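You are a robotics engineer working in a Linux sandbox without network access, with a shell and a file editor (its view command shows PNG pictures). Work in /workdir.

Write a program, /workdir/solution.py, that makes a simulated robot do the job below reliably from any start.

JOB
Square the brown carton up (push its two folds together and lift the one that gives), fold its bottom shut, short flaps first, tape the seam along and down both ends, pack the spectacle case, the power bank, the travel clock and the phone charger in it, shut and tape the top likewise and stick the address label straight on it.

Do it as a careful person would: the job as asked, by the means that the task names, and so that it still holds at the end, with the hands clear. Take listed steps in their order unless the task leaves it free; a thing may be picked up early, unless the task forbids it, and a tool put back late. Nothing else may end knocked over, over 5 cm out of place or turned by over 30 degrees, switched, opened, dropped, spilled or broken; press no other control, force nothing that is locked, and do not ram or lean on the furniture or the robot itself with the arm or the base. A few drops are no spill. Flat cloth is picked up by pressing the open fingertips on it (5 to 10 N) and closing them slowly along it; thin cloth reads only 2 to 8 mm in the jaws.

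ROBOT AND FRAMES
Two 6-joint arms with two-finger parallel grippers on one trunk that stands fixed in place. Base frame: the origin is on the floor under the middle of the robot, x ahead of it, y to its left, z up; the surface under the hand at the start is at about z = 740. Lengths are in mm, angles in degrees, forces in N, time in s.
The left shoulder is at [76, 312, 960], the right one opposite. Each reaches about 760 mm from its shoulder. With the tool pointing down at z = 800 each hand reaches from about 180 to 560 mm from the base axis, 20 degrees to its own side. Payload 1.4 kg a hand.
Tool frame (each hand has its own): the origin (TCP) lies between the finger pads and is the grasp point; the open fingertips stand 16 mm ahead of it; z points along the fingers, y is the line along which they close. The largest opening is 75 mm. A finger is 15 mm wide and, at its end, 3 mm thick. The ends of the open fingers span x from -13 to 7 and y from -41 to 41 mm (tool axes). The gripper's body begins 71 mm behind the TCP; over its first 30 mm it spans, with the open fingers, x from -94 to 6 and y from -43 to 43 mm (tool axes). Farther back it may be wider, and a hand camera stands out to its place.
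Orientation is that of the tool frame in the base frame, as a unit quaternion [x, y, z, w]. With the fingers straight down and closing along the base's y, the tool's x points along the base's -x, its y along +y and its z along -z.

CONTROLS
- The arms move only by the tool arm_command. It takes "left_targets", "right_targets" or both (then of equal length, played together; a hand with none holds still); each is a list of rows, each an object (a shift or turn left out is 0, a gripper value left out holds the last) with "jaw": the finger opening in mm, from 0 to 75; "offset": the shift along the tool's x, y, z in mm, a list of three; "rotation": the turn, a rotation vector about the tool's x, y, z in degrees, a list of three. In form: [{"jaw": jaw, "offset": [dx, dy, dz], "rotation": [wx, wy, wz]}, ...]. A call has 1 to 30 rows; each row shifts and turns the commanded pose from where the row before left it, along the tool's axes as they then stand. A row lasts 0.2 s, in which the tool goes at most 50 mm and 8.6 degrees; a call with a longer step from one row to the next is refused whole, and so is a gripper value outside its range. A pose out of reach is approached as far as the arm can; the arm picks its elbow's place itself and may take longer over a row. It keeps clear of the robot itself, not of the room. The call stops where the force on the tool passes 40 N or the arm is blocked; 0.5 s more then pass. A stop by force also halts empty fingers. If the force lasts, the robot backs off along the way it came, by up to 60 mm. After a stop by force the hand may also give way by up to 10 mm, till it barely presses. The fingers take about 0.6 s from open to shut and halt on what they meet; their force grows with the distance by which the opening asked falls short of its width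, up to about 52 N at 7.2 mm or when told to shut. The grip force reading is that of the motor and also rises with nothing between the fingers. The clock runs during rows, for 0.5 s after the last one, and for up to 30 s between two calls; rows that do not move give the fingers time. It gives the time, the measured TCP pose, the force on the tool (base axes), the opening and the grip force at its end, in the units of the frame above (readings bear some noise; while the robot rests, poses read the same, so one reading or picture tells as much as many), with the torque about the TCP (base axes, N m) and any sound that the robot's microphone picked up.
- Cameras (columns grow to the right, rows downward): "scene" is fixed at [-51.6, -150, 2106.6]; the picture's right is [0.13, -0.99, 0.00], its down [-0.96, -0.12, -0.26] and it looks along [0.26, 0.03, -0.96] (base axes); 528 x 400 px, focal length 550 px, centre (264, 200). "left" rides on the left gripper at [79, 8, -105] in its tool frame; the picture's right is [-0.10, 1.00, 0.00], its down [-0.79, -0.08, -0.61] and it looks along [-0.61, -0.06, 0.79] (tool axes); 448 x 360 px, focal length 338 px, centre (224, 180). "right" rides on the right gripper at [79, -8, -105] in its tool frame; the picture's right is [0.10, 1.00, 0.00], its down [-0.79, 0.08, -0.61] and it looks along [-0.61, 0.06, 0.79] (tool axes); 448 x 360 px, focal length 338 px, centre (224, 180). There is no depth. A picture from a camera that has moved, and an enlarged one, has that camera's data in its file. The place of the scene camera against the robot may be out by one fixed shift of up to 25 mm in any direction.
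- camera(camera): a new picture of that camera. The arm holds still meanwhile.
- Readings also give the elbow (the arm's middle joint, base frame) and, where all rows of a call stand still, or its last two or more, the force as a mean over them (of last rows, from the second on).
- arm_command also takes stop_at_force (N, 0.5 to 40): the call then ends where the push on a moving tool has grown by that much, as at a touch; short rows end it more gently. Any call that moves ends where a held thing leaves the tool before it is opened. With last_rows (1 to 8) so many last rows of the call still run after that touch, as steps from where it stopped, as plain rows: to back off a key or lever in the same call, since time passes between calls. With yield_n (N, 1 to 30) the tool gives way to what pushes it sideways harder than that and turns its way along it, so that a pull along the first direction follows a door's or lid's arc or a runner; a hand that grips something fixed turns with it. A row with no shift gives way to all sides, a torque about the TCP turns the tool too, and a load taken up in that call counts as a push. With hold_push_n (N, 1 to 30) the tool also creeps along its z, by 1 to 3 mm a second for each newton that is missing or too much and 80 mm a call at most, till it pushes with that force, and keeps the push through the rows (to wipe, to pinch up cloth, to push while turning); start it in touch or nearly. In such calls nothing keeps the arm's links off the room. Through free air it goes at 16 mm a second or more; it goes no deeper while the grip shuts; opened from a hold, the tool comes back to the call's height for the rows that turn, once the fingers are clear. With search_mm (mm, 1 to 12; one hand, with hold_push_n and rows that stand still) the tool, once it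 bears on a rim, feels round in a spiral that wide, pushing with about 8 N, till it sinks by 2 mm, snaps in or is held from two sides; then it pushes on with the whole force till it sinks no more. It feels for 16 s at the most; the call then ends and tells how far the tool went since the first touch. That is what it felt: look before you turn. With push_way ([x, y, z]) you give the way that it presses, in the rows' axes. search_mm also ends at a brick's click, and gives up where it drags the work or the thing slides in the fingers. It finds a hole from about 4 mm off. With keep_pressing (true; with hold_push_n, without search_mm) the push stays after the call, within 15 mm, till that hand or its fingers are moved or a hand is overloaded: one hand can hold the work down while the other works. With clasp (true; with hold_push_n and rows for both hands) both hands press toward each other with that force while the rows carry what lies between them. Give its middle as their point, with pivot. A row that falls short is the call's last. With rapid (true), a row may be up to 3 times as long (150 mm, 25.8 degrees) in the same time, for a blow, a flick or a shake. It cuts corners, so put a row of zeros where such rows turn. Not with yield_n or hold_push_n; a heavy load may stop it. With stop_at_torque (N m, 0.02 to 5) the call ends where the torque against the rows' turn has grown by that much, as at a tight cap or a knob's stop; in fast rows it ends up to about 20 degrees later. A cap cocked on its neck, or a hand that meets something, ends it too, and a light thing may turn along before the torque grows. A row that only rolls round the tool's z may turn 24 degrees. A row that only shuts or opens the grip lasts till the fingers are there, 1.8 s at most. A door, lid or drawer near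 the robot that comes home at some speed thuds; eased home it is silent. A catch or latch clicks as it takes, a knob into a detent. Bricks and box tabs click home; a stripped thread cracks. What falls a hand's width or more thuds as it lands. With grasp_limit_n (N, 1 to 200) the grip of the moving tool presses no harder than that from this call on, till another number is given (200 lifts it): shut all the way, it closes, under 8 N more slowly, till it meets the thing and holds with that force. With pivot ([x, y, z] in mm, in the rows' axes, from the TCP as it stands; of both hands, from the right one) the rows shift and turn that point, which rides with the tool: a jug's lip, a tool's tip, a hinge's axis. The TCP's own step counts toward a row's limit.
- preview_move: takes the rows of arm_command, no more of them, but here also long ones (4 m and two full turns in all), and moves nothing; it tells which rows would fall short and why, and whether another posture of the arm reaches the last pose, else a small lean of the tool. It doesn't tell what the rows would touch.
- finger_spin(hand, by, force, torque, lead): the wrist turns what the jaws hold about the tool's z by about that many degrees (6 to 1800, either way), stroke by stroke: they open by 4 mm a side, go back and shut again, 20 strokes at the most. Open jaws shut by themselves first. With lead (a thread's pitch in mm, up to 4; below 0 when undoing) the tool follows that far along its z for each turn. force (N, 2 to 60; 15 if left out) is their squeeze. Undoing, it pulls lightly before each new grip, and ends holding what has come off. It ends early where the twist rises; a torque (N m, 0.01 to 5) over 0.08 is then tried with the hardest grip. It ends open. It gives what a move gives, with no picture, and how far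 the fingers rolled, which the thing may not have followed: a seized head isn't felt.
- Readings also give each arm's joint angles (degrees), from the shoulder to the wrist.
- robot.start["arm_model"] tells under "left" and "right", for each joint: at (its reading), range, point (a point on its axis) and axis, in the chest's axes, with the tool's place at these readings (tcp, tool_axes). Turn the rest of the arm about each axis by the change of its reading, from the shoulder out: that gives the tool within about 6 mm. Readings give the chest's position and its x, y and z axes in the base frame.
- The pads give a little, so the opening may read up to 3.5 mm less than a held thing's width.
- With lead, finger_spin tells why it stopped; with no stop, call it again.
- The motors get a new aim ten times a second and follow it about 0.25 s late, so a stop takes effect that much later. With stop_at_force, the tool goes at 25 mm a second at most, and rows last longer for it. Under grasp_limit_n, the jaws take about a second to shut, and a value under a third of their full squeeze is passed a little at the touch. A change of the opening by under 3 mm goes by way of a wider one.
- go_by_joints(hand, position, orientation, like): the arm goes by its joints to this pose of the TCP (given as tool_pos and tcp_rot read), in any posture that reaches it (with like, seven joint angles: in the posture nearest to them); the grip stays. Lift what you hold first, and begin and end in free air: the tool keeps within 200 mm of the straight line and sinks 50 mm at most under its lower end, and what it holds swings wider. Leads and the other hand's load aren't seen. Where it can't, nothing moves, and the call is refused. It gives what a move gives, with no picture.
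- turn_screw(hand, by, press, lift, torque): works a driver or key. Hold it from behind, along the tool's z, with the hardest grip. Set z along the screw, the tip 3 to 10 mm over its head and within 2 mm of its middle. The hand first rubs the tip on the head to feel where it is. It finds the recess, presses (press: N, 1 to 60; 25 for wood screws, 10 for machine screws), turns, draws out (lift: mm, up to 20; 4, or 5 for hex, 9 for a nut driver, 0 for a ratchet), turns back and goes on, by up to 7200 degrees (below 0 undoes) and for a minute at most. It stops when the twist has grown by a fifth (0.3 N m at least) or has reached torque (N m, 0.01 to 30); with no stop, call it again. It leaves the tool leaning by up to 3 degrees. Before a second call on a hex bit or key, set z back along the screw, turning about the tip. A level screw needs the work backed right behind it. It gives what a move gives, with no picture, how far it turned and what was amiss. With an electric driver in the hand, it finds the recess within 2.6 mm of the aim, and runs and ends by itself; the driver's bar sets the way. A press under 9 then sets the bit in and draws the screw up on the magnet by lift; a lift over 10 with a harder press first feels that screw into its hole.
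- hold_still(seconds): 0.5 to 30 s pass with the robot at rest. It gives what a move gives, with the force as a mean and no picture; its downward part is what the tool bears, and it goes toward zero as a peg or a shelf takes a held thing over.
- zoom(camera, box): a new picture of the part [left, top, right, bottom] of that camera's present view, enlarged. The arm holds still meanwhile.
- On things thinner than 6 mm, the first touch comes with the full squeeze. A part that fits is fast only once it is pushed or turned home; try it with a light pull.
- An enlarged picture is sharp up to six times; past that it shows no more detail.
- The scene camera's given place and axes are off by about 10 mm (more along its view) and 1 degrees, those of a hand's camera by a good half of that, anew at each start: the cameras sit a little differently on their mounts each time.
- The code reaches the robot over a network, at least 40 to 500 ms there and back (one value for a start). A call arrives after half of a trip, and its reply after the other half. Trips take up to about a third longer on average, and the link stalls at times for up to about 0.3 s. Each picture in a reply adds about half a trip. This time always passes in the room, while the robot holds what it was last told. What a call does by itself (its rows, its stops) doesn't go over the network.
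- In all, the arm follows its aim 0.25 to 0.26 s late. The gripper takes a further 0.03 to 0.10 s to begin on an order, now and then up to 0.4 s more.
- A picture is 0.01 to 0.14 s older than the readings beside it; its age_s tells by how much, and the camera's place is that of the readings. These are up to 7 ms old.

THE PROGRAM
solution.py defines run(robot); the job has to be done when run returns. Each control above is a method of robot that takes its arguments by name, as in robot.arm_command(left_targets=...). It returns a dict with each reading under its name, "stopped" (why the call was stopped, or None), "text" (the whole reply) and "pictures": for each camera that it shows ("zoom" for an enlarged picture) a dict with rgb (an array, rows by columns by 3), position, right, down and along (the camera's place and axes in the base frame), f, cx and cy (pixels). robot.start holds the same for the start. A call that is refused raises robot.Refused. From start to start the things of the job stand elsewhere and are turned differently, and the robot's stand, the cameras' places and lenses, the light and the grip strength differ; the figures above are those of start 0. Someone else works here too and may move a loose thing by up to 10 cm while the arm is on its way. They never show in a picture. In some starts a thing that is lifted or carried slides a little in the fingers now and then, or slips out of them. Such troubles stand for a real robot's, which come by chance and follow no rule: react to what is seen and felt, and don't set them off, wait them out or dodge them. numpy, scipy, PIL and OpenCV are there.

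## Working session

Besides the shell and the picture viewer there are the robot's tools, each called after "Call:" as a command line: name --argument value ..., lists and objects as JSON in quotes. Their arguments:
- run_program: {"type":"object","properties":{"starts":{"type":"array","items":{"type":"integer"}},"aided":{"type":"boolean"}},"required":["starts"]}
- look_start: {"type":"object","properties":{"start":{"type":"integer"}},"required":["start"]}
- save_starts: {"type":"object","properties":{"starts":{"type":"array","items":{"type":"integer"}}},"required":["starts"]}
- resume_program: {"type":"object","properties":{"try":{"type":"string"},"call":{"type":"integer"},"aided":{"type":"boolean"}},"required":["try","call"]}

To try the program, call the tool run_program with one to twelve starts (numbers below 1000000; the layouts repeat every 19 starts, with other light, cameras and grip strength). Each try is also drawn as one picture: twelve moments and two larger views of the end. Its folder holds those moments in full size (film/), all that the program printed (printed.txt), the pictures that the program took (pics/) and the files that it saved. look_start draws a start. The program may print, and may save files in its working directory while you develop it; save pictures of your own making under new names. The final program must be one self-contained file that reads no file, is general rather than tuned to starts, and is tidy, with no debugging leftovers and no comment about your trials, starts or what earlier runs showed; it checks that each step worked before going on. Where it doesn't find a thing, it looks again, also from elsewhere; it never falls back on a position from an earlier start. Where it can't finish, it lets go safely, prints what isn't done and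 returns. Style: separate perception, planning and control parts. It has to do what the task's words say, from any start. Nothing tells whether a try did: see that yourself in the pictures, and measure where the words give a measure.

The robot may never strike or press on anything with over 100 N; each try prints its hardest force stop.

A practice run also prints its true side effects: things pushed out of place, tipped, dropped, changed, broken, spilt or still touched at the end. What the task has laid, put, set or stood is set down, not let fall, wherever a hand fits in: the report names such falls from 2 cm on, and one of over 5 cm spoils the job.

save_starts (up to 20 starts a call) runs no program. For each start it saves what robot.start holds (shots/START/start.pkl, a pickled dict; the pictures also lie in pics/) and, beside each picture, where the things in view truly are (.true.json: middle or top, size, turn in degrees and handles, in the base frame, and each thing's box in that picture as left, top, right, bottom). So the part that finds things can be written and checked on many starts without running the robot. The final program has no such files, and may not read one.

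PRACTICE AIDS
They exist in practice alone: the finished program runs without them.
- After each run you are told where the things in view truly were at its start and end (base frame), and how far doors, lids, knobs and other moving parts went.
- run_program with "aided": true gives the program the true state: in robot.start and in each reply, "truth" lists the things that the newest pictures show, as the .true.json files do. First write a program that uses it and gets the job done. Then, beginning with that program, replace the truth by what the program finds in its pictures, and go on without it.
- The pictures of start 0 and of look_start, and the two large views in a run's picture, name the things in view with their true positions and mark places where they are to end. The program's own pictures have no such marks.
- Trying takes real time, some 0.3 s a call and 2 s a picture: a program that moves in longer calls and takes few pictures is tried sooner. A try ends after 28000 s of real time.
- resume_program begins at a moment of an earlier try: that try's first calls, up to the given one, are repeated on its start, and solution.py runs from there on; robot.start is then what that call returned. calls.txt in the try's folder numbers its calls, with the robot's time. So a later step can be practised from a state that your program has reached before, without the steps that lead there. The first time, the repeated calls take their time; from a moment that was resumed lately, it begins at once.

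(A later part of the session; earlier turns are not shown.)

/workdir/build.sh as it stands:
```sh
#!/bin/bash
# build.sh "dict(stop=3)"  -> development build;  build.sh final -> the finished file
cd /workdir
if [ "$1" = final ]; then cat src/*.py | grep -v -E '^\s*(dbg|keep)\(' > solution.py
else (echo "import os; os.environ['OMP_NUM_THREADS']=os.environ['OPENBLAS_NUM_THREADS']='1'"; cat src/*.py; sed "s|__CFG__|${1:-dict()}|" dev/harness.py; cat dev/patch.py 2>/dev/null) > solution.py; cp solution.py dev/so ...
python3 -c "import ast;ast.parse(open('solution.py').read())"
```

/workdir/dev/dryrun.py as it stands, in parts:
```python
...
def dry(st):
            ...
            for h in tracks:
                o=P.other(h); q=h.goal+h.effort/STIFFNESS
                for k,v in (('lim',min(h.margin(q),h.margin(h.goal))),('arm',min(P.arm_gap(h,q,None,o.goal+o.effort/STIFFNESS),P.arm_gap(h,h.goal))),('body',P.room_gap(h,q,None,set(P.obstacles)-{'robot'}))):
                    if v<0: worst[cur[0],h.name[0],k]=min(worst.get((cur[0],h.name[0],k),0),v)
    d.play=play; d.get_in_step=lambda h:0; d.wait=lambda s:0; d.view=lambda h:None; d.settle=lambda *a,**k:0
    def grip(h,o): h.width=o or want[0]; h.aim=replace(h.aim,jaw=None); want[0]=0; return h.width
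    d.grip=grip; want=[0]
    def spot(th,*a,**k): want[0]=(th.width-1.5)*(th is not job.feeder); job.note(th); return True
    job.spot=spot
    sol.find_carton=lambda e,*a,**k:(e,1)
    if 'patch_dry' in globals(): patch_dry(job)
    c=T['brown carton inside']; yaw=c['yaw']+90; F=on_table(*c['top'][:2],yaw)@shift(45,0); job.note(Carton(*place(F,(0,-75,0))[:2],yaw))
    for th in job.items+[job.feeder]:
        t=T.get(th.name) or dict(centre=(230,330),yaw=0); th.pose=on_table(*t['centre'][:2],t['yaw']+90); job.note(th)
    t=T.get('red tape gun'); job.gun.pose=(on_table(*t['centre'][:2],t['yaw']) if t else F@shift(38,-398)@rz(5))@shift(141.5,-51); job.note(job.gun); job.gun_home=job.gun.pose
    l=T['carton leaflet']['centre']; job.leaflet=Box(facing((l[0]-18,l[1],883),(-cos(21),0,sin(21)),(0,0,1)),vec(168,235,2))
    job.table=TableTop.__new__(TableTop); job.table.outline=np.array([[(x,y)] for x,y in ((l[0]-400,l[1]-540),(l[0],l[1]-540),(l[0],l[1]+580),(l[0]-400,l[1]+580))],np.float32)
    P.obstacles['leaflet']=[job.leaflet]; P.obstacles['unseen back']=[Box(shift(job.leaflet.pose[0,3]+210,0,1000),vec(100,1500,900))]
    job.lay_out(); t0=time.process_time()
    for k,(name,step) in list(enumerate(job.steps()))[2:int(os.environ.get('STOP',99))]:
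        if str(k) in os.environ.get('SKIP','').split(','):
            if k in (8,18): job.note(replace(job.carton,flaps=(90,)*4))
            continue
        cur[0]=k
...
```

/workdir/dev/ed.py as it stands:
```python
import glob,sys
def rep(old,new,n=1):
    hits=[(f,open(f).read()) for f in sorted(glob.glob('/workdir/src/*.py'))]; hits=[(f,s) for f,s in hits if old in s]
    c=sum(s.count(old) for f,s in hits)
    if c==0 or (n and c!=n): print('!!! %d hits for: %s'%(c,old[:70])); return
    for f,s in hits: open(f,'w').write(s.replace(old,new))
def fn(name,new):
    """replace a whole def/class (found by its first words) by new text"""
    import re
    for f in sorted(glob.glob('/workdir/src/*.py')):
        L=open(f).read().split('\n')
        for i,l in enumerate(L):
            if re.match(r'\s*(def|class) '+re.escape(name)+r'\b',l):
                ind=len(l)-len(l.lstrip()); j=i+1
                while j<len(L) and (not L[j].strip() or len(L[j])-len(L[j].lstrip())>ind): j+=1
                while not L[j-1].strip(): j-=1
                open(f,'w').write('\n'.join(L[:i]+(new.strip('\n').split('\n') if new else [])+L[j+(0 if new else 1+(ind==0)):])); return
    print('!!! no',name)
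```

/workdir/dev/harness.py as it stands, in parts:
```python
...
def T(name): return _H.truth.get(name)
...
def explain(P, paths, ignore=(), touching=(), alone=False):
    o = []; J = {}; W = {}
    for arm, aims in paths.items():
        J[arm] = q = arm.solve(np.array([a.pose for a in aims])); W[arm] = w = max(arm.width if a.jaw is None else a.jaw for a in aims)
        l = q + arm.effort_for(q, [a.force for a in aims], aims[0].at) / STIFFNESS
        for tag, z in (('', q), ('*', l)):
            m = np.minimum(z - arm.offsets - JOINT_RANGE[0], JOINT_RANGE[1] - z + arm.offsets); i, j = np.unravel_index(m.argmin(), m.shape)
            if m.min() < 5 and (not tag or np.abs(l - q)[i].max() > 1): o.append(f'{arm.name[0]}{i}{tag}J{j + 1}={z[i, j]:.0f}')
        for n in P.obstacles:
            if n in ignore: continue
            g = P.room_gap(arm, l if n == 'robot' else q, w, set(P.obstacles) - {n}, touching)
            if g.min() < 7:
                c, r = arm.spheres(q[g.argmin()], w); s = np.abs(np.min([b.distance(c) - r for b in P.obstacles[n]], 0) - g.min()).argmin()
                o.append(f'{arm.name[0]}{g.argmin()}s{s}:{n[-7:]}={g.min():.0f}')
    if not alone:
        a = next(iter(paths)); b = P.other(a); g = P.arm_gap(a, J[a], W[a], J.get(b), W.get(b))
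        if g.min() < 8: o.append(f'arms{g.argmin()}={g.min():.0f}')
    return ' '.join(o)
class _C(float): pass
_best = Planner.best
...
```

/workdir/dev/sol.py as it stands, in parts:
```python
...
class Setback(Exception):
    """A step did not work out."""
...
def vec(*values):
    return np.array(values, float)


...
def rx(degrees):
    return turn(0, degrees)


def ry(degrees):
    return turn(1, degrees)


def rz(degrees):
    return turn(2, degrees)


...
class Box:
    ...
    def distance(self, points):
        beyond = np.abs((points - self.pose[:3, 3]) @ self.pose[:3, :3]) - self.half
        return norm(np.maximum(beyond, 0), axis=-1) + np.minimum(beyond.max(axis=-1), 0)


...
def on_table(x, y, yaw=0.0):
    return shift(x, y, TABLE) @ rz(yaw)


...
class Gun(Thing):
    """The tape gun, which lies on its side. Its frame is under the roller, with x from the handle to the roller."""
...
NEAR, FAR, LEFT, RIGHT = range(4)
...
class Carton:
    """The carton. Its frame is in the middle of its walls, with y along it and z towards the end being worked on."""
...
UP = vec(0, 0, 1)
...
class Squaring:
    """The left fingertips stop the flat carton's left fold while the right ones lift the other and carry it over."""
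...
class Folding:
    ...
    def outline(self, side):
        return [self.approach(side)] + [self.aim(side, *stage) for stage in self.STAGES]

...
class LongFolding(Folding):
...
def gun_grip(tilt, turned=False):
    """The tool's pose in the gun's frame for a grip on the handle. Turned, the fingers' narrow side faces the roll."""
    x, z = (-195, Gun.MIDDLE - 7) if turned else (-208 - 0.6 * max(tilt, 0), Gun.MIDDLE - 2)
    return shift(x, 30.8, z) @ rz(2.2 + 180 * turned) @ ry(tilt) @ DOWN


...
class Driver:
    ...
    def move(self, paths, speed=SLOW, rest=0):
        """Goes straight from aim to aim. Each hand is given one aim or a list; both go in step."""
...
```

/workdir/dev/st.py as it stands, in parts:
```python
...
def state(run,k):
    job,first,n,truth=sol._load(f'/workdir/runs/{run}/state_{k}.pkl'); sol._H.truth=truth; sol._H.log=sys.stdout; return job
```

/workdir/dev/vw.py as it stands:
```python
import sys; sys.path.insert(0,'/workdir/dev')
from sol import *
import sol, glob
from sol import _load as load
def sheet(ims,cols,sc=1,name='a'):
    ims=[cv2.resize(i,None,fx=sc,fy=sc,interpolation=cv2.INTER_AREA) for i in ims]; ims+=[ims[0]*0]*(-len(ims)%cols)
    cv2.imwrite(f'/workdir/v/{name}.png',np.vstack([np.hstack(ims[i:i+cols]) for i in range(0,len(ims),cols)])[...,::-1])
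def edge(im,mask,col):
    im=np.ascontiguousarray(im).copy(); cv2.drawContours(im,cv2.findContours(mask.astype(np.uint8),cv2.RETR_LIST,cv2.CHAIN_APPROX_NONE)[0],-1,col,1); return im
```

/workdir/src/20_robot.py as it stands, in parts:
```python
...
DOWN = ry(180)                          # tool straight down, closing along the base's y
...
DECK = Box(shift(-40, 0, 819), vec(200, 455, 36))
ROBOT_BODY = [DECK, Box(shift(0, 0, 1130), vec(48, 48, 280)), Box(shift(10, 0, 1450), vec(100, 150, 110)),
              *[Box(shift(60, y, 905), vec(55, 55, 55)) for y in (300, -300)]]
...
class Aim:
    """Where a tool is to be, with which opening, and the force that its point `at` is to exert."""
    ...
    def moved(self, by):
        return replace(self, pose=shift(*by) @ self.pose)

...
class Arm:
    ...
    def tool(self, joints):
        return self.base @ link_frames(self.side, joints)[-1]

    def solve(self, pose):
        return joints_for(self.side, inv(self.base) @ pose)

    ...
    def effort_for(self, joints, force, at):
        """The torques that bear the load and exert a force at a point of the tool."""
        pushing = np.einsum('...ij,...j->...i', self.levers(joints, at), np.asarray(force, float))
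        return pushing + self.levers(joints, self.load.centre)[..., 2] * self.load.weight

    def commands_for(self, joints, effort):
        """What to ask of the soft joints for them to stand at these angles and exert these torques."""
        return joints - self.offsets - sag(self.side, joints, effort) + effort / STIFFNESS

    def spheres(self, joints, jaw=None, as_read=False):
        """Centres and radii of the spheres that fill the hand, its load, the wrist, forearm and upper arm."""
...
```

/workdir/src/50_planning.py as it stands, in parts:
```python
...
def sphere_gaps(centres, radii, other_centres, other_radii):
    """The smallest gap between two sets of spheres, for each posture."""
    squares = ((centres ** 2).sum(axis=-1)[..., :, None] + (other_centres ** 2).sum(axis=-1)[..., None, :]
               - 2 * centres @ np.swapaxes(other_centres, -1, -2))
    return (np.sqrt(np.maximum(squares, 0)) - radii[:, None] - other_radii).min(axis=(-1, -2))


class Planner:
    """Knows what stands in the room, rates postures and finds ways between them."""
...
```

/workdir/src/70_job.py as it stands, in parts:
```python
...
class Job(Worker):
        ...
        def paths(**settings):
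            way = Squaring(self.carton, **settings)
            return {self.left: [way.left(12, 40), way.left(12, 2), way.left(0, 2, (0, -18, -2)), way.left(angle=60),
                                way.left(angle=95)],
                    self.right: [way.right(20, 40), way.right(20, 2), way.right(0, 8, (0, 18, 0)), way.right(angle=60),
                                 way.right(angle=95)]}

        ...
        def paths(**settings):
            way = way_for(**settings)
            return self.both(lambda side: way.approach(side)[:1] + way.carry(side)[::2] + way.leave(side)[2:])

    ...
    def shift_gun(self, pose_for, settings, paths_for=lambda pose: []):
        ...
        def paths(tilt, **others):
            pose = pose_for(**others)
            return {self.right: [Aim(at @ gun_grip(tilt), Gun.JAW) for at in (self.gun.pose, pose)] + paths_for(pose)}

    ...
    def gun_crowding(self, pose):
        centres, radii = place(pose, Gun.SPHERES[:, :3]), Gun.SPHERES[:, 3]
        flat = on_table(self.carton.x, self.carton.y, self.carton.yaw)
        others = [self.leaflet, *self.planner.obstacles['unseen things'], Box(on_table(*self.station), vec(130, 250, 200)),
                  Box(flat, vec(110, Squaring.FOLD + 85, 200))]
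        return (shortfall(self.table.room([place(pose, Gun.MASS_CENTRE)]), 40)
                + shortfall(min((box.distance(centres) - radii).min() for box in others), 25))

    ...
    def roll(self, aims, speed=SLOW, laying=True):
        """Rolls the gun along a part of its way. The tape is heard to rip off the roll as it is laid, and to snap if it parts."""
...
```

```bash
cd /workdir && python3 - <<'EOF'
s=open('dev/harness.py').read()
s=s.replace("""    return ' '.join(o)
class _C""","""    C = {a: a.commands_for(J[a], a.effort_for(J[a], [m.force for m in paths[a]], paths[a][0].at)) for a in paths}
    for a in paths:
        c, r = a.spheres(C[a], W[a], as_read=True)
        for k, b in enumerate(ROBOT_BODY):
            g = b.distance(c[..., :-3, :]) - r[:-3]; i, j = np.unravel_index(g.argmin(), g.shape)
            if g.min() < 16: o.append(f'G{k}{a.name[0]}{i}s{j - len(r)}={g.min():.0f}')
    if len(C) == 2:
        g = sphere_gaps(*[x for a in C for x in a.spheres(C[a], W[a], as_read=True)])
        if g.min() < 12: o.append(f'Garms{g.argmin()}={g.min():.0f}')
    return ' '.join(o)
class _C""")
open('dev/harness.py','w').write(s)
s=open('dev/dryrun.py').read()
s=s.replace("    job.spot=spot\n","    job.spot=spot\n    def roll(aims,*a,**k): d.move({job.right:aims}); d.sounds[:]=['snap']\n    job.roll=roll\n")
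s=s.replace("l=T['carton leaflet']['centre'];","l=T['carton leaflet']['centre'] if 'carton leaflet' in T else (F[0,3]+230,F[1,3]-65);")
open('dev/dryrun.py','w').write(s)
EOF
./build.sh; (STOP=8 python3 dev/dryrun.py 0 9 > /tmp/d1.txt 2>&1 & python3 dev/dryrun.py -v 12 1 15 > /tmp/d2.txt 2>&1; wait); cat /tmp/d1.txt /tmp/d2.txt | cut -c1-220; grep -hE "^# [0-9]+ (fold|tumble|station|gun shift)" runs/0{58,64,70,76,82}_start9/log.txt | cut -c1-200
```

```text
== 0 flat 271,-113/5 st 405 cpu 33 
    5:tumble {middle=-6.1 short_by=-16.2 x=19.5 z=8.0 turning_x=8.9 yaw=-10.3} 73.3 l0J3=172 r7J4=84 G3l0s-8=10 pen17.9
    5:tumble {middle=-15.5 short_by=5.5 x=14.8 z=9.7 turning_x=38.5 yaw=-10.6} 37.6 l1*J4=-85 pen20.2
    6:fold {x=-32.0 left_lean=1.7 right_lean=-13.0 left_tilt=8.0 right_tilt=8.9} 10.0  pen6.1
    7:fold {y=14.2 left_tilt=37.3 right_tilt=60.0 left_lean=-20.8 right_lean=9.8} 56.7 r0J4=85 G2l0s-14=15 pen6.1
== 9 flat 340,-145/0 st 405 cpu 25 
    5:tumble {middle=-14.8 short_by=6.8 x=7.2 z=4.6 turning_x=2.1 yaw=-11.6} 22.6 l1*J4=-84 pen17.6
    6:fold {x=-18.6 left_lean=-4.5 right_lean=-4.5 left_tilt=9.2 right_tilt=6.8} 11.9 r0J4=83 pen10.2
    7:fold {y=16.7 left_tilt=41.1 right_tilt=59.4 left_lean=-18.9 right_lean=10.0} 55.5 r0J4=85 pen9.8
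== 12 flat 490,-195/0 st 420 cpu 4 
    2:shift plan power bank [0.6 0.6]
    3:gun shift {tilt=-9.0 x=-56.1 y=-41.6 turned=14.0} 3.2  pen0.1
    3:FAIL the right arm cannot take the pose that is needed ['ready_gun', 'shift_gun', 'set_down', 'travel', 'route'] 1999
== 1 flat 440,-245/0 st 415 cpu 8 
    2:shift plan power bank [0.5 1.3]
    2:shift plan travel clock [2.2 2.2 2.  1.8]
    3:gun shift {tilt=-8.7 x=-49.4 y=-41.6 turned=7.8} 2.5  pen0.0
    3:FAIL the right arm cannot take the pose that is needed ['ready_gun', 'shift_gun', 'set_down', 'travel', 'route'] 1999
== 15 flat 340,-245/0 st 404 cpu 10 
    2:shift plan power bank [ 2.3  1.1 18.4 16.6]
    2:shift plan travel clock [ 4.8  2.6  6.7 44.9]
    3:gun shift {tilt=-0.0 x=-0.4 y=-42.8 turned=16.6} 0.8  pen0.0
    3:FAIL the right arm cannot take the pose that is needed ['ready_gun', 'shift_gun', 'set_down', 'travel', 'route'] 1999
# 57 station (np.float64(395.52257079161654), -110.0)
# 122 tumble {middle=-14.3 short_by=-10.9 left_tilt=50.3 right_tilt=48.0 late_tilt=-10.6 x=13.8 z=5.8 turning_x=-7.3} 18.2 r7J4=86 pen0.0
# 166 station (np.float64(404.4746103406784), -122.0, 1.5)
# 166 tumble {middle=-20.0 short_by=0.0 x=0.0 z=0.0 turning_x=0.0 yaw=0.0} 21.8  pen21.8
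# 222 tumble {middle=-23.2 short_by=0.2 x=0.4 z=-2.0 turning_x=0.0 yaw=-2.3} 0.1  pen0.0
# 233 tumble {middle=-17.0 short_by=-5.5 x=-5.3 z=-7.6 turning_x=-1.9 yaw=-1.8} 15.0  pen12.7
# 410 fold {x=-25.3 left_lean=-0.9 right_lean=-1.1 left_tilt=8.9 right_tilt=6.7} 7.4  pen6.6
# 426 fold {y=8.9 left_tilt=41.8 right_tilt=33.9 left_lean=-21.5 right_lean=11.8} 13.7 r2s30:leaflet=5 pen0.0
```

```bash
cd /workdir && grep -HE "^# [0-9]+ (fold|tumble) " runs/0{65,66,67,68,69,70}_start9/log.txt | cut -c1-190; cat dev/py dev/vw.py | head -40; dev/py <<'EOF'
job=state('070_start9',9)
job=job[0] if isinstance(job,tuple) else job
for X in (397,405,420):
  c=Carton(X,-122,1.5,90,(0,0,88,88),False)
  for tilt in (42,50):
    w=LongFolding(c,y=0,left_tilt=42,right_tilt=tilt,left_lean=-18,right_lean=17)
    a=w.outline(-1); R=job.right; q=R.solve(np.array([m.pose for m in a])); cm=R.commands_for(q,R.effort_for(q,[m.force for m in a],a[0].at))
    print(X,tilt,(q-R.offsets)[:,3],cm[:,3])
print(R.offsets)
EOF
```

```text
runs/066_start9/log.txt:# 122 tumble {middle=-12.0 short_by=8.0 x=10.5 z=13.2 turning_x=17.7 yaw=-6.6} 9.3  pen0.6
runs/066_start9/log.txt:# 134 fold {x=-16.9 left_lean=-4.1 right_lean=-4.8 left_tilt=14.3 right_tilt=3.3} 8.7  pen5.1
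runs/066_start9/log.txt:# 150 fold {y=2.1 apart=7.7 left_tilt=41.7 right_tilt=27.8 left_lean=-25.3 right_lean=-11.6} 0.4  pen0.1
runs/067_start9/log.txt:# 150 fold {y=-0.4 apart=-0.4 left_tilt=50.5 right_tilt=49.7 left_lean=-19.6 right_lean=-4.3} 0.2  pen0.0
runs/068_start9/log.txt:# 150 fold {y=8.6 left_tilt=41.5 right_tilt=50.2 left_lean=-17.5 right_lean=13.2} 5.3  pen0.0
runs/070_start9/log.txt:# 166 tumble {middle=-20.0 short_by=0.0 x=0.0 z=0.0 turning_x=0.0 yaw=0.0} 21.8  pen21.8
#!/bin/bash
# py < script : runs a script with the development helpers
cd /workdir; (echo "import sys; sys.path.insert(0,'/workdir/dev'); from st import *"; cat) > /tmp/_s$$.py; python3 /tmp/_s$$.py "$@"
import sys; sys.path.insert(0,'/workdir/dev')
from sol import *
import sol, glob
from sol import _load as load
def sheet(ims,cols,sc=1,name='a'):
    ims=[cv2.resize(i,None,fx=sc,fy=sc,interpolation=cv2.INTER_AREA) for i in ims]; ims+=[ims[0]*0]*(-len(ims)%cols)
    cv2.imwrite(f'/workdir/v/{name}.png',np.vstack([np.hstack(ims[i:i+cols]) for i in range(0,len(ims),cols)])[...,::-1])
def edge(im,mask,col):
    im=np.ascontiguousarray(im).copy(); cv2.drawContours(im,cv2.findContours(mask.astype(np.uint8),cv2.RETR_LIST,cv2.CHAIN_APPROX_NONE)[0],-1,col,1); return im
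397 42 [104.3  83.5 104.6  97.4  91.2  84.7  79.1  75.1  73.6] [104.1  83.4 104.8 102.8  99.1  90.4  81.2  74.7  71.1]
397 50 [91.4 78.8 95.3 91.2 86.3 80.6 75.3 71.5 70.1] [91.3 78.7 95.5 96.3 93.9 86.  77.4 71.1 67.7]
405 42 [105.6  86.2 111.  101.7  93.7  86.6  80.6  76.6  75.1] [105.5  86.1 111.2 107.1 101.6  92.2  82.8  76.1  72.5]
405 50 [96.2 81.  99.2 93.9 88.4 82.3 76.8 72.9 71.4] [96.1 80.9 99.4 99.1 95.9 87.6 78.8 72.5 69. ]
420 42 [108.3  94.2 113.9 111.7 100.2  90.6  83.9  79.6  78.1] [108.2  94.1 114.1 117.  108.1  96.2  86.   79.1  75.4]
420 50 [104.9  86.2 110.2 101.7  93.   85.7  79.8  75.8  74.2] [104.8  86.1 110.4 106.8 100.5  91.   81.8  75.3  71.7]
[-0.   0.6 -0.   0.7 -2.  -1.6]
```

```bash
cd /workdir && python3 - <<'EOF'
import sys; sys.path.insert(0,'dev')
from ed import *
fn('LongFolding','''
class LongFolding(Folding):
    FLAPS, RESTING = {1: NEAR, -1: FAR}, 52.0
    STAGES = ((-18, 0), (0, 0), (12, 4), (28, 7), (48, 7.3), (68, 6.6), (84, 7), (91, 10))
    SETTINGS = dict(y=(0, 15), left_tilt=(42, 8), left_lean=(-18, 4), first_tilt=(48, 10), last_tilt=(42, 8),
                    first_lean=(17, 4), last_lean=(12, 8))

    def stance(self, side, angle):
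        """The hands lean away from their flaps, so that the fingertips touch first."""
        chosen = self.settings
        tilt, lean = chosen['left_tilt'], chosen['left_lean']
        if side < 0:
            tilt = np.interp(angle, (12, 84), (chosen['first_tilt'], chosen['last_tilt']))
            lean = np.interp(angle, (0, 20), (chosen['first_lean'], chosen['last_lean']))
        lean *= np.interp(angle, (-18, 0), (0.4, 1))
        return (0, chosen['y'], 0), ry(lean) @ rx(-side * tilt) @ rz(-90 * side) @ DOWN
''')
s=open('dev/harness.py').read()
s+='''_route = Planner.route
def _route2(P, arm, goal, jaw=None, ignore=()):
    try: return _route(P, arm, goal, jaw, ignore)
    except Setback as e: raise Setback(f"{e} [from: {explain(P, {arm: [Aim(arm.pose, jaw)]}, ignore)}] [to: {explain(P, {arm: [Aim(arm.tool(goal), jaw)]}, ignore)}]")
Planner.route = _route2
'''
open('dev/harness.py','w').write(s)
EOF
./build.sh; (STOP=8 python3 dev/dryrun.py 9 > /tmp/d1.txt 2>&1 & python3 dev/dryrun.py 12 15 > /tmp/d2.txt 2>&1; wait); cat /tmp/d1.txt /tmp/d2.txt | cut -c1-220
```

```text
== 9 flat 340,-145/0 st 405 cpu 30 7r-lim-1
    5:tumble {middle=-14.8 short_by=6.8 x=7.2 z=4.6 turning_x=2.1 yaw=-11.6} 22.6 l1*J4=-84 pen17.6
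    6:fold {x=-18.6 left_lean=-4.5 right_lean=-4.5 left_tilt=9.2 right_tilt=6.8} 11.9 r0J4=83 pen10.2
    7:fold {y=13.9 left_tilt=44.7 left_lean=-19.3 first_tilt=63.3 last_tilt=36.6 first_lean=12.7 last_lean=11.7} 19.0 r0J4=85 r4*J4=85 pen2.9
== 12 flat 490,-195/0 st 420 cpu 4 
    3:FAIL the right arm cannot take the pose that is needed [from: r0J3=27 r0*J3=26] [to: r0J3=16 r0*J3=16] ['ready_gun', 'shift_gun', 'set_down', 'travel', '_route2'] 2005
== 15 flat 340,-245/0 st 404 cpu 11 
    3:FAIL the right arm cannot take the pose that is needed [from: ] [to: r0J3=21 r0*J3=21] ['ready_gun', 'shift_gun', 'set_down', 'travel', '_route2'] 2005
```

```bash
cd /workdir && python3 - <<'EOF'
import sys; sys.path.insert(0,'dev')
from ed import *
rep("lean *= np.interp(angle, (-18, 0), (0.4, 1))","lean *= np.interp(angle, (-18, 0), (0.2 + 0.2 * side, 1))")
rep("""            return {self.right: [Aim(at @ gun_grip(tilt), Gun.JAW) for at in (self.gun.pose, pose)] + paths_for(pose)}""",
"""            return {self.right: [Aim(at @ gun_grip(tilt), Gun.JAW).moved(up * UP) for at in (self.gun.pose, pose)
                                 for up in (0, self.HOVER)] + paths_for(pose)}""")
rep("""        others = [self.leaflet, *self.planner.obstacles['unseen things'], Box(on_table(*self.station), vec(130, 250, 200)),
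                  Box(flat, vec(110, Squaring.FOLD + 85, 200))]""","""        others = [self.leaflet, DECK, *self.planner.obstacles['unseen things'],
                  Box(on_table(*self.station), vec(130, 250, 200)), Box(flat, vec(110, Squaring.FOLD + 85, 200))]""")
EOF
./build.sh; (python3 dev/dryrun.py 0 1 2 3 4 5 6 7 8 9 > /tmp/d1.txt 2>&1 & python3 dev/dryrun.py 10 11 12 13 14 15 16 17 18 > /tmp/d2.txt 2>&1; wait); cat /tmp/d1.txt /tmp/d2.txt | sed 's/{[^}]*}//' | awk '/^==/ || /FAIL/ || /Error/ || $2+0>30 || $3+0>30 || $4+0>30' | cut -c1-190
```

```text
Still running in the background as job /tmp/bash_jobs.1000/5faf1ad30fd4 (pid 11461).
```

```bash
cat /tmp/bash_jobs.1000/5faf1ad30fd4/stdout
```

```text
== 0 flat 271,-113/5 st 405 cpu 121 7r-lim-3
    5:tumble  73.3 l0J3=172 r7J4=84 G3l0s-8=10 pen17.9
    5:tumble  37.6 l1*J4=-85 pen20.2
== 1 flat 440,-245/0 st 415 cpu 89 7r-lim-2
== 2 flat 340,-145/0 st 406 cpu 113 7r-lim-2
== 3 flat 485,-263/1 st 415 cpu 119 7r-lim-3
    3:gun shift  47.5 r4J6=115 pen8.8
== 4 flat 370,-259/-11 st 415 cpu 99 7r-lim-3
== 5 flat 418,-236/-15 st 415 cpu 91 7r-lim-3
== 6 flat 440,-145/0 st 415 cpu 112 
== 7 flat 340,-195/0 st 404 cpu 105 7r-lim-2
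== 8 flat 340,-145/0 st 405 cpu 86 7r-lim-3 9r-lim-183
== 9 flat 340,-145/0 st 405 cpu 75 7r-lim-1
== 10 flat 300,-230/2 st 400 cpu 130 7r-lim-3
== 11 flat 331,-158/-13 st 397 cpu 115 7r-lim-2
== 12 flat 490,-195/0 st 420 cpu 125 7r-lim-3
== 13 flat 465,-214/0 st 415 cpu 98 7r-lim-1
    13:packing power bank  35.4 r0J6=117
== 14 flat 305,-81/4 st 399 cpu 57 7r-lim-2
    5:tumble  100.6 l0J3=172 l6s28:s label=3 l6s30:leaflet=1 r7J4=85 G3l0s-8=10 pen18.8
    5:tumble  31.6 l1*J4=-86 r7J4=83 pen20.2
    9:FAIL the right arm finds no free way [from: ] [to: ] ['tape', 'set_down', 'travel', '_route2'] 2063
== 15 flat 340,-245/0 st 404 cpu 111 7r-lim-2
== 16 flat 340,-195/0 st 404 cpu 124 7r-lim-2
    11:tumble  46.2 l1*J4=-86 r7J4=85 r6s13:table=4 r6s30:leaflet=4 pen20.2
== 17 flat 439,-206/-8 st 415 cpu 97 7r-lim-3
== 18 flat 291,-139/10 st 395 cpu 95 7r-lim-2
    5:tumble  33.4 l0J3=170 l1*J4=-85 l6s30:leaflet=7 r7J4=84 pen17.9
```

Call:
run_program --starts '[0,12,4,16]' --aided true

```text
start 0: the program ran to its end; ended at 273 s after 141 calls; force stops 0; side effects: none; picture: runs/090_start0/film.png
truly, at the start (base frame, mm): spectacle case middle [346.0, 208.0, 757.0], turned -148.0 degrees; brown carton inside top [226.0, -117.0, 818.0], turned -85.0 degrees; power bank middle [306.0, 68.0, 751.0], turned -61.0 degrees; travel clock middle [428.0, 79.0, 753.0], turned 6.0 degrees; phone charger middle [523.0, 230.0, 754.0], turned -112.0 degrees; address label middle [530.0, 94.0, 815.0], turned -96.0 degrees; brown carton left wall middle [267.0, -78.0, 748.0], turned to 2.0 degrees (shut 90.0, open 0.0); brown carton back wall middle [283.0, -262.0, 751.0], turned to 178.0 degrees (shut 90.0, open 0.0); brown carton front top flap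 middle [359.0, -105.0, 742.0], turned to 0.0 degrees (shut 90.0, open 0.0); brown carton left top flap middle [352.0, -70.0, 748.0], turned to 0.0 degrees (shut 90.0, open 0.0); brown carton back top flap middle [372.0, -254.0, 751.0], turned to 0.0 degrees (shut 90.0, open 0.0); brown carton left bottom flap middle [183.0, -85.0, 748.0], turned to 0.0 degrees (shut 90.0, open 0.0); brown carton front bottom flap middle [182.0, -120.0, 742.0], turned to 0.0 degrees (shut 90.0, open 0.0); brown carton back bottom flap middle [195.0, -270.0, 751.0], turned to 0.0 degrees (shut 90.0, open 0.0); carton leaflet middle [569.0, -210.0, 883.0], turned -90.0 degrees; label feeder middle [556.0, 91.0, 777.0], turned -96.0 degrees
truly, at the end (base frame, mm): brown carton middle [272.0, -101.0, 742.0], turned -89.0 degrees; spectacle case middle [346.0, 208.0, 757.0], turned -148.0 degrees; brown carton inside top [228.0, -102.0, 818.0], turned -89.0 degrees; power bank middle [244.0, 203.0, 751.0], turned -147.0 degrees; travel clock middle [428.0, 79.0, 753.0], turned 6.0 degrees; phone charger middle [523.0, 230.0, 754.0], turned -112.0 degrees; address label middle [530.0, 94.0, 815.0], turned -96.0 degrees; brown carton back bottom flap middle [187.0, -253.0, 751.0], turned to 0.4 degrees (shut 90.0, open 0.0); brown carton back wall middle [276.0, -251.0, 751.0], turned to 177.9 degrees (shut 90.0, open 0.0); brown carton left bottom flap middle [187.0, -68.0, 748.0], turned to -0.1 degrees (shut 90.0, open 0.0); brown carton left wall middle [272.0, -66.0, 748.0], turned to 2.1 degrees (shut 90.0, open 0.0); brown carton back top flap middle [365.0, -249.0, 751.0], turned to 0.0 degrees (shut 90.0, open 0.0); brown carton front bottom flap middle [184.0, -103.0, 742.0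], turned to 0.5 degrees (shut 90.0, open 0.0); brown carton left top flap middle [357.0, -64.0, 748.0], turned to 0.0 degrees (shut 90.0, open 0.0); brown carton front top flap middle [361.0, -99.0, 742.0], turned to 0.2 degrees (shut 90.0, open 0.0); carton leaflet middle [569.0, -210.0, 883.0], turned -90.0 degrees
truly, parts that move: brown carton left wall turns from 90 (shut) to 0 (open) degrees: 2 at the start, 2 to 19 on the way, 2.1 at the end; brown carton back wall turns from 90 (shut) to 0 (open) degrees: 178 at the start, 161 to 178 on the way, 177.9 at the end; brown carton front top flap turns from 90 (shut) to 0 (open) degrees: 0 at the start, 0 to 0.2 on the way, 0.2 at the end; brown carton left top flap turns from 90 (shut) to 0 (open) degrees: 0 at the start, 0 to 0 on the way, 0 at the end; brown carton back top flap turns from 90 (shut) to 0 (open) degrees: 0 at the start, 0 to 0 on the way, 0 at the end; brown carton left bottom flap turns from 90 (shut) to 0 (open) degrees: 0 at the start, -0.1 to 0.2 on the way, -0.1 at the end; brown carton front bottom flap turns from 90 (shut) to 0 (open) degrees: 0 at the start, 0 to 0.5 on the way, 0.5 at the end; brown carton back bottom flap turns from 90 (shut) to 0 (open) degrees: 0 at the start, 0 to 0.4 on the way, 0.4 at the end
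1@41 2@57 3@75 4@102 FAIL 4 squaring the carton up 141 Setback('the carton is not as it should be')
real 277 cpu 23

start 12: the program ran to its end; ended at 179 s after 124 calls; force stops 0; side effects: none; picture: runs/090_start12/film.png
truly, at the start (base frame, mm): brown carton middle [490.0, -195.0, 742.0], turned -90.0 degrees; spectacle case middle [369.0, 173.0, 757.0], turned 14.0 degrees; brown carton inside top [445.0, -195.0, 818.0], turned -90.0 degrees; power bank middle [445.0, 24.0, 751.0], turned 100.0 degrees; travel clock middle [546.0, 218.0, 753.0], turned -15.0 degrees; phone charger middle [571.0, 114.0, 754.0], turned 31.0 degrees; address label middle [660.0, 70.0, 815.0], turned -90.0 degrees; brown carton left bottom flap middle [405.0, -160.0, 748.0], turned to 0.0 degrees (shut 90.0, open 0.0); brown carton front bottom flap middle [401.0, -195.0, 742.0], turned to 0.0 degrees (shut 90.0, open 0.0); brown carton left wall middle [490.0, -160.0, 748.0], turned to 2.0 degrees (shut 90.0, open 0.0); brown carton back bottom flap middle [401.0, -345.0, 751.0], turned to 0.0 degrees (shut 90.0, open 0.0); brown carton back wall middle [490.0, -345.0, 751.0], turned to 178.0 degrees (shut 90.0, open 0.0); brown carton left top flap middle [575.0, -160.0, 748.0], turned to 0.0 degrees (shut 90.0, open 0.0); brown carton front top flap middle [579.0, -195.0, 742.0], turned to 0.0 degrees (shut 90.0, open 0.0); brown carton back top flap middle [579.0, -345.0, 751.0], turned to 0.0 degrees (shut 90.0, open 0.0); carton leaflet middle [718.0, -260.0, 883.0], turned -90.0 degrees
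truly, at the end (base frame, mm): brown carton middle [490.0, -195.0, 742.0], turned -90.0 degrees; spectacle case middle [369.0, 173.0, 757.0], turned 14.0 degrees; brown carton inside top [445.0, -195.0, 818.0], turned -90.0 degrees; power bank middle [448.0, 256.0, 751.0], turned 2.0 degrees; phone charger middle [571.0, 114.0, 754.0], turned 31.0 degrees; address label middle [660.0, 70.0, 815.0], turned -90.0 degrees; label feeder middle [686.0, 70.0, 777.0], turned -90.0 degrees; red tape gun middle [528.0, -593.0, 769.0], turned 5.0 degrees; brown carton back bottom flap middle [401.0, -345.0, 751.0], turned to 0.0 degrees (shut 90.0, open 0.0); brown carton right wall middle [490.0, -380.0, 744.0], turned to 2.0 degrees (shut 90.0, open 0.0); brown carton back wall middle [490.0, -345.0, 751.0], turned to 178.0 degrees (shut 90.0, open 0.0); brown carton back top flap middle [579.0, -345.0, 751.0], turned to 0.0 degrees (shut 90.0, open 0.0); brown carton left wall middle [490.0, -160.0, 748.0], turned to 2.0 degrees (shut 90.0, open 0.0); brown carton left bottom flap middle [405.0, -160.0, 748.0], turned to 0.0 degrees (shut 90.0, open 0.0); brown carton left top flap middle [575.0, -160.0, 748.0], turned to 0.0 degrees (shut 90.0, open 0.0)
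truly, parts that move: brown carton left bottom flap turns from 90 (shut) to 0 (open) degrees: 0 at the start, 0 to 0 on the way, 0 at the end; brown carton front bottom flap turns from 90 (shut) to 0 (open) degrees: 0 at the start, 0 to 0 on the way, 0 at the end; brown carton left wall turns from 90 (shut) to 0 (open) degrees: 2 at the start, 2 to 2 on the way, 2 at the end; brown carton back bottom flap turns from 90 (shut) to 0 (open) degrees: 0 at the start, 0 to 0 on the way, 0 at the end; brown carton back wall turns from 90 (shut) to 0 (open) degrees: 178 at the start, 178 to 178 on the way, 178 at the end; brown carton left top flap turns from 90 (shut) to 0 (open) degrees: 0 at the start, 0 to 0 on the way, 0 at the end; brown carton front top flap turns from 90 (shut) to 0 (open) degrees: 0 at the start, 0 to 0 on the way, 0 at the end; brown carton back top flap turns from 90 (shut) to 0 (open) degrees: 0 at the start, 0 to 0 on the way, 0 at the end
1@40 2@56 3@76 FAIL 3 laying the tape gun ready 124 Setback('the right arm cannot take the pose that is needed [from: ] [to: r0J3=18]')
real 184 cpu 20

start 4: the program ran to its end; ended at 194 s after 111 calls; force stops 0; side effects: none; picture: runs/090_start4/film.png
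truly, at the start (base frame, mm): brown carton middle [370.0, -259.0, 742.0], turned -101.0 degrees; spectacle case middle [428.0, 152.0, 757.0], turned -109.0 degrees; brown carton inside top [326.0, -250.0, 818.0], turned -101.0 degrees; power bank middle [299.0, -6.0, 751.0], turned 149.0 degrees; travel clock middle [418.0, -35.0, 753.0], turned 119.0 degrees; phone charger middle [609.0, 191.0, 754.0], turned -96.0 degrees; address label middle [589.0, 67.0, 815.0], turned -86.0 degrees; brown carton left bottom flap middle [293.0, -208.0, 748.0], turned to 0.0 degrees (shut 90.0, open 0.0); brown carton left wall middle [376.0, -225.0, 748.0], turned to 2.0 degrees (shut 90.0, open 0.0); brown carton front bottom flap middle [282.0, -242.0, 742.0], turned to 0.0 degrees (shut 90.0, open 0.0); brown carton left top flap middle [460.0, -241.0, 748.0], turned to 0.0 degrees (shut 90.0, open 0.0); brown carton front top flap middle [457.0, -276.0, 742.0], turned to 0.0 degrees (shut 90.0, open 0.0); brown carton back bottom flap middle [253.0, -389.0, 751.0], turned to 0.0 degrees (shut 90.0, open 0.0); brown carton back wall middle [340.0, -406.0, 751.0], turned to 178.0 degrees (shut 90.0, open 0.0); carton leaflet middle [598.0, -236.0, 883.0], turned -87.0 degrees; brown carton back top flap middle [427.0, -423.0, 751.0], turned to 0.0 degrees (shut 90.0, open 0.0)
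truly, at the end (base frame, mm): brown carton middle [370.0, -259.0, 742.0], turned -101.0 degrees; spectacle case middle [428.0, 152.0, 757.0], turned -109.0 degrees; brown carton inside top [326.0, -250.0, 818.0], turned -101.0 degrees; power bank middle [299.0, -6.0, 751.0], turned 149.0 degrees; travel clock middle [418.0, -35.0, 753.0], turned 119.0 degrees; phone charger middle [609.0, 191.0, 754.0], turned -96.0 degrees; address label middle [589.0, 67.0, 815.0], turned -86.0 degrees; brown carton left bottom flap middle [293.0, -208.0, 748.0], turned to 0.0 degrees (shut 90.0, open 0.0); brown carton front bottom flap middle [282.0, -242.0, 742.0], turned to 0.0 degrees (shut 90.0, open 0.0); brown carton left wall middle [376.0, -225.0, 748.0], turned to 2.0 degrees (shut 90.0, open 0.0); brown carton back bottom flap middle [253.0, -389.0, 751.0], turned to 0.0 degrees (shut 90.0, open 0.0); label feeder middle [615.0, 69.0, 777.0], turned -86.0 degrees; brown carton back wall middle [340.0, -406.0, 751.0], turned to 178.0 degrees (shut 90.0, open 0.0); brown carton left top flap middle [460.0, -241.0, 748.0], turned to 0.0 degrees (shut 90.0, open 0.0); brown carton front top flap middle [457.0, -276.0, 742.0], turned to 0.0 degrees (shut 90.0, open 0.0); brown carton back top flap middle [427.0, -423.0, 751.0], turned to 0.0 degrees (shut 90.0, open 0.0)
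truly, parts that move: brown carton left bottom flap turns from 90 (shut) to 0 (open) degrees: 0 at the start, 0 to 0 on the way, 0 at the end; brown carton left wall turns from 90 (shut) to 0 (open) degrees: 2 at the start, 2 to 2 on the way, 2 at the end; brown carton front bottom flap turns from 90 (shut) to 0 (open) degrees: 0 at the start, 0 to 0 on the way, 0 at the end; brown carton left top flap turns from 90 (shut) to 0 (open) degrees: 0 at the start, 0 to 0 on the way, 0 at the end; brown carton front top flap turns from 90 (shut) to 0 (open) degrees: 0 at the start, 0 to 0 on the way, 0 at the end; brown carton back bottom flap turns from 90 (shut) to 0 (open) degrees: 0 at the start, 0 to 0 on the way, 0 at the end; brown carton back wall turns from 90 (shut) to 0 (open) degrees: 178 at the start, 178 to 178 on the way, 178 at the end; brown carton back top flap turns from 90 (shut) to 0 (open) degrees: 0 at the start, 0 to 0 on the way, 0 at the end
FAIL 0 calibrating 111 Setback('the cameras could not be calibrated')
real 206 cpu 27

start 16: the program ran to its end; ended at 227 s after 134 calls; force stops 0; side effects: lost carton is still touched; picture: runs/090_start16/film.png
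truly, at the start (base frame, mm): spectacle case middle [288.0, 232.0, 757.0], turned 174.0 degrees; brown carton inside top [295.0, -195.0, 818.0], turned -90.0 degrees; power bank middle [216.0, 51.0, 751.0], turned 1.0 degrees; travel clock middle [511.0, 181.0, 753.0], turned -37.0 degrees; phone charger middle [401.0, 166.0, 754.0], turned -56.0 degrees; address label middle [510.0, 70.0, 815.0], turned -90.0 degrees; brown carton left wall middle [340.0, -160.0, 748.0], turned to 2.0 degrees (shut 90.0, open 0.0); brown carton left bottom flap middle [255.0, -160.0, 748.0], turned to 0.0 degrees (shut 90.0, open 0.0); brown carton front bottom flap middle [251.0, -195.0, 742.0], turned to 0.0 degrees (shut 90.0, open 0.0); brown carton left top flap middle [425.0, -160.0, 748.0], turned to 0.0 degrees (shut 90.0, open 0.0); brown carton front top flap middle [429.0, -195.0, 742.0], turned to 0.0 degrees (shut 90.0, open 0.0); brown carton back wall middle [340.0, -345.0, 751.0], turned to 178.0 degrees (shut 90.0, open 0.0); brown carton back bottom flap middle [251.0, -345.0, 751.0], turned to 0.0 degrees (shut 90.0, open 0.0); carton leaflet middle [568.0, -260.0, 883.0], turned -90.0 degrees; brown carton back top flap middle [429.0, -345.0, 751.0], turned to 0.0 degrees (shut 90.0, open 0.0); label feeder middle [536.0, 70.0, 777.0], turned -90.0 degrees
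truly, at the end (base frame, mm): brown carton middle [340.0, -175.0, 742.0], turned -90.0 degrees; spectacle case middle [288.0, 232.0, 757.0], turned 174.0 degrees; brown carton inside top [295.0, -175.0, 818.0], turned -90.0 degrees; power bank middle [216.0, 51.0, 751.0], turned 1.0 degrees; travel clock middle [511.0, 181.0, 753.0], turned -37.0 degrees; phone charger middle [401.0, 166.0, 754.0], turned -56.0 degrees; address label middle [510.0, 70.0, 815.0], turned -90.0 degrees; brown carton left wall middle [339.0, -140.0, 748.0], turned to 2.0 degrees (shut 90.0, open 0.0); brown carton right wall middle [341.0, -360.0, 744.0], turned to 2.0 degrees (shut 90.0, open 0.0); brown carton left top flap middle [424.0, -139.0, 748.0], turned to 0.0 degrees (shut 90.0, open 0.0); brown carton back wall middle [341.0, -325.0, 751.0], turned to 178.0 degrees (shut 90.0, open 0.0); brown carton front top flap middle [429.0, -174.0, 742.0], turned to 0.0 degrees (shut 90.0, open 0.0); brown carton back top flap middle [430.0, -324.0, 751.0], turned to 0.0 degrees (shut 90.0, open 0.0); brown carton left bottom flap middle [254.0, -140.0, 748.0], turned to 0.0 degrees (shut 90.0, open 0.0); brown carton front bottom flap middle [251.0, -175.0, 742.0], turned to 0.0 degrees (shut 90.0, open 0.0); brown carton back bottom flap middle [252.0, -325.0, 751.0], turned to 0.0 degrees (shut 90.0, open 0.0)
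truly, parts that move: brown carton left wall turns from 90 (shut) to 0 (open) degrees: 2 at the start, 2 to 2 on the way, 2 at the end; brown carton left bottom flap turns from 90 (shut) to 0 (open) degrees: 0 at the start, 0 to 0 on the way, 0 at the end; brown carton front bottom flap turns from 90 (shut) to 0 (open) degrees: 0 at the start, 0 to 0 on the way, 0 at the end; brown carton left top flap turns from 90 (shut) to 0 (open) degrees: 0 at the start, 0 to 0 on the way, 0 at the end; brown carton front top flap turns from 90 (shut) to 0 (open) degrees: 0 at the start, 0 to 0 on the way, 0 at the end; brown carton back wall turns from 90 (shut) to 0 (open) degrees: 178 at the start, 178 to 178 on the way, 178 at the end; brown carton back bottom flap turns from 90 (shut) to 0 (open) degrees: 0 at the start, 0 to 0 on the way, 0 at the end; brown carton back top flap turns from 90 (shut) to 0 (open) degrees: 0 at the start, 0 to 0 on the way, 0 at the end
1@42 2@104 3@105 4@119 FAIL 4 squaring the carton up 134 Setback('stopped in row 9 (left hand): the arm was blocked (hand on something outside); the commanded pose is now the measured one')
real 227 cpu 18
```

```bash
cd /workdir; ls -d runs/09*; cat dev/l
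```

```text
runs/090_start0
runs/090_start12
runs/090_start16
runs/090_start4
#!/bin/bash
# short log of the last run
/workdir/dev/lg.sh "$1" "${2:-!!|^# }" 260 | sed -E 's/ (bw|rw|lbf|rbf):[0-9]+\??//g; s/\[ +/[/g; s/  +/ /g' | grep -v '!! heard: [a-z, ]*$' | cut -c1-${3:-170}
```

```bash
cd /workdir; for s in 4 12 16 0; do echo "=== $s"; dev/l 090_start$s | grep -vE 'STEP|DONE|File|Traceback' | cut -c1-175; done
```

```text
=== 4
=== 12
=== 16
=== 0ls: cannot access 'runs/090_start4_start*': No such file or directory
ls: cannot access 'runs/090_start12_start*': No such file or directory
ls: cannot access 'runs/090_start16_start*': No such file or directory
ls: cannot access 'runs/090_start0_start*': No such file or directory
```

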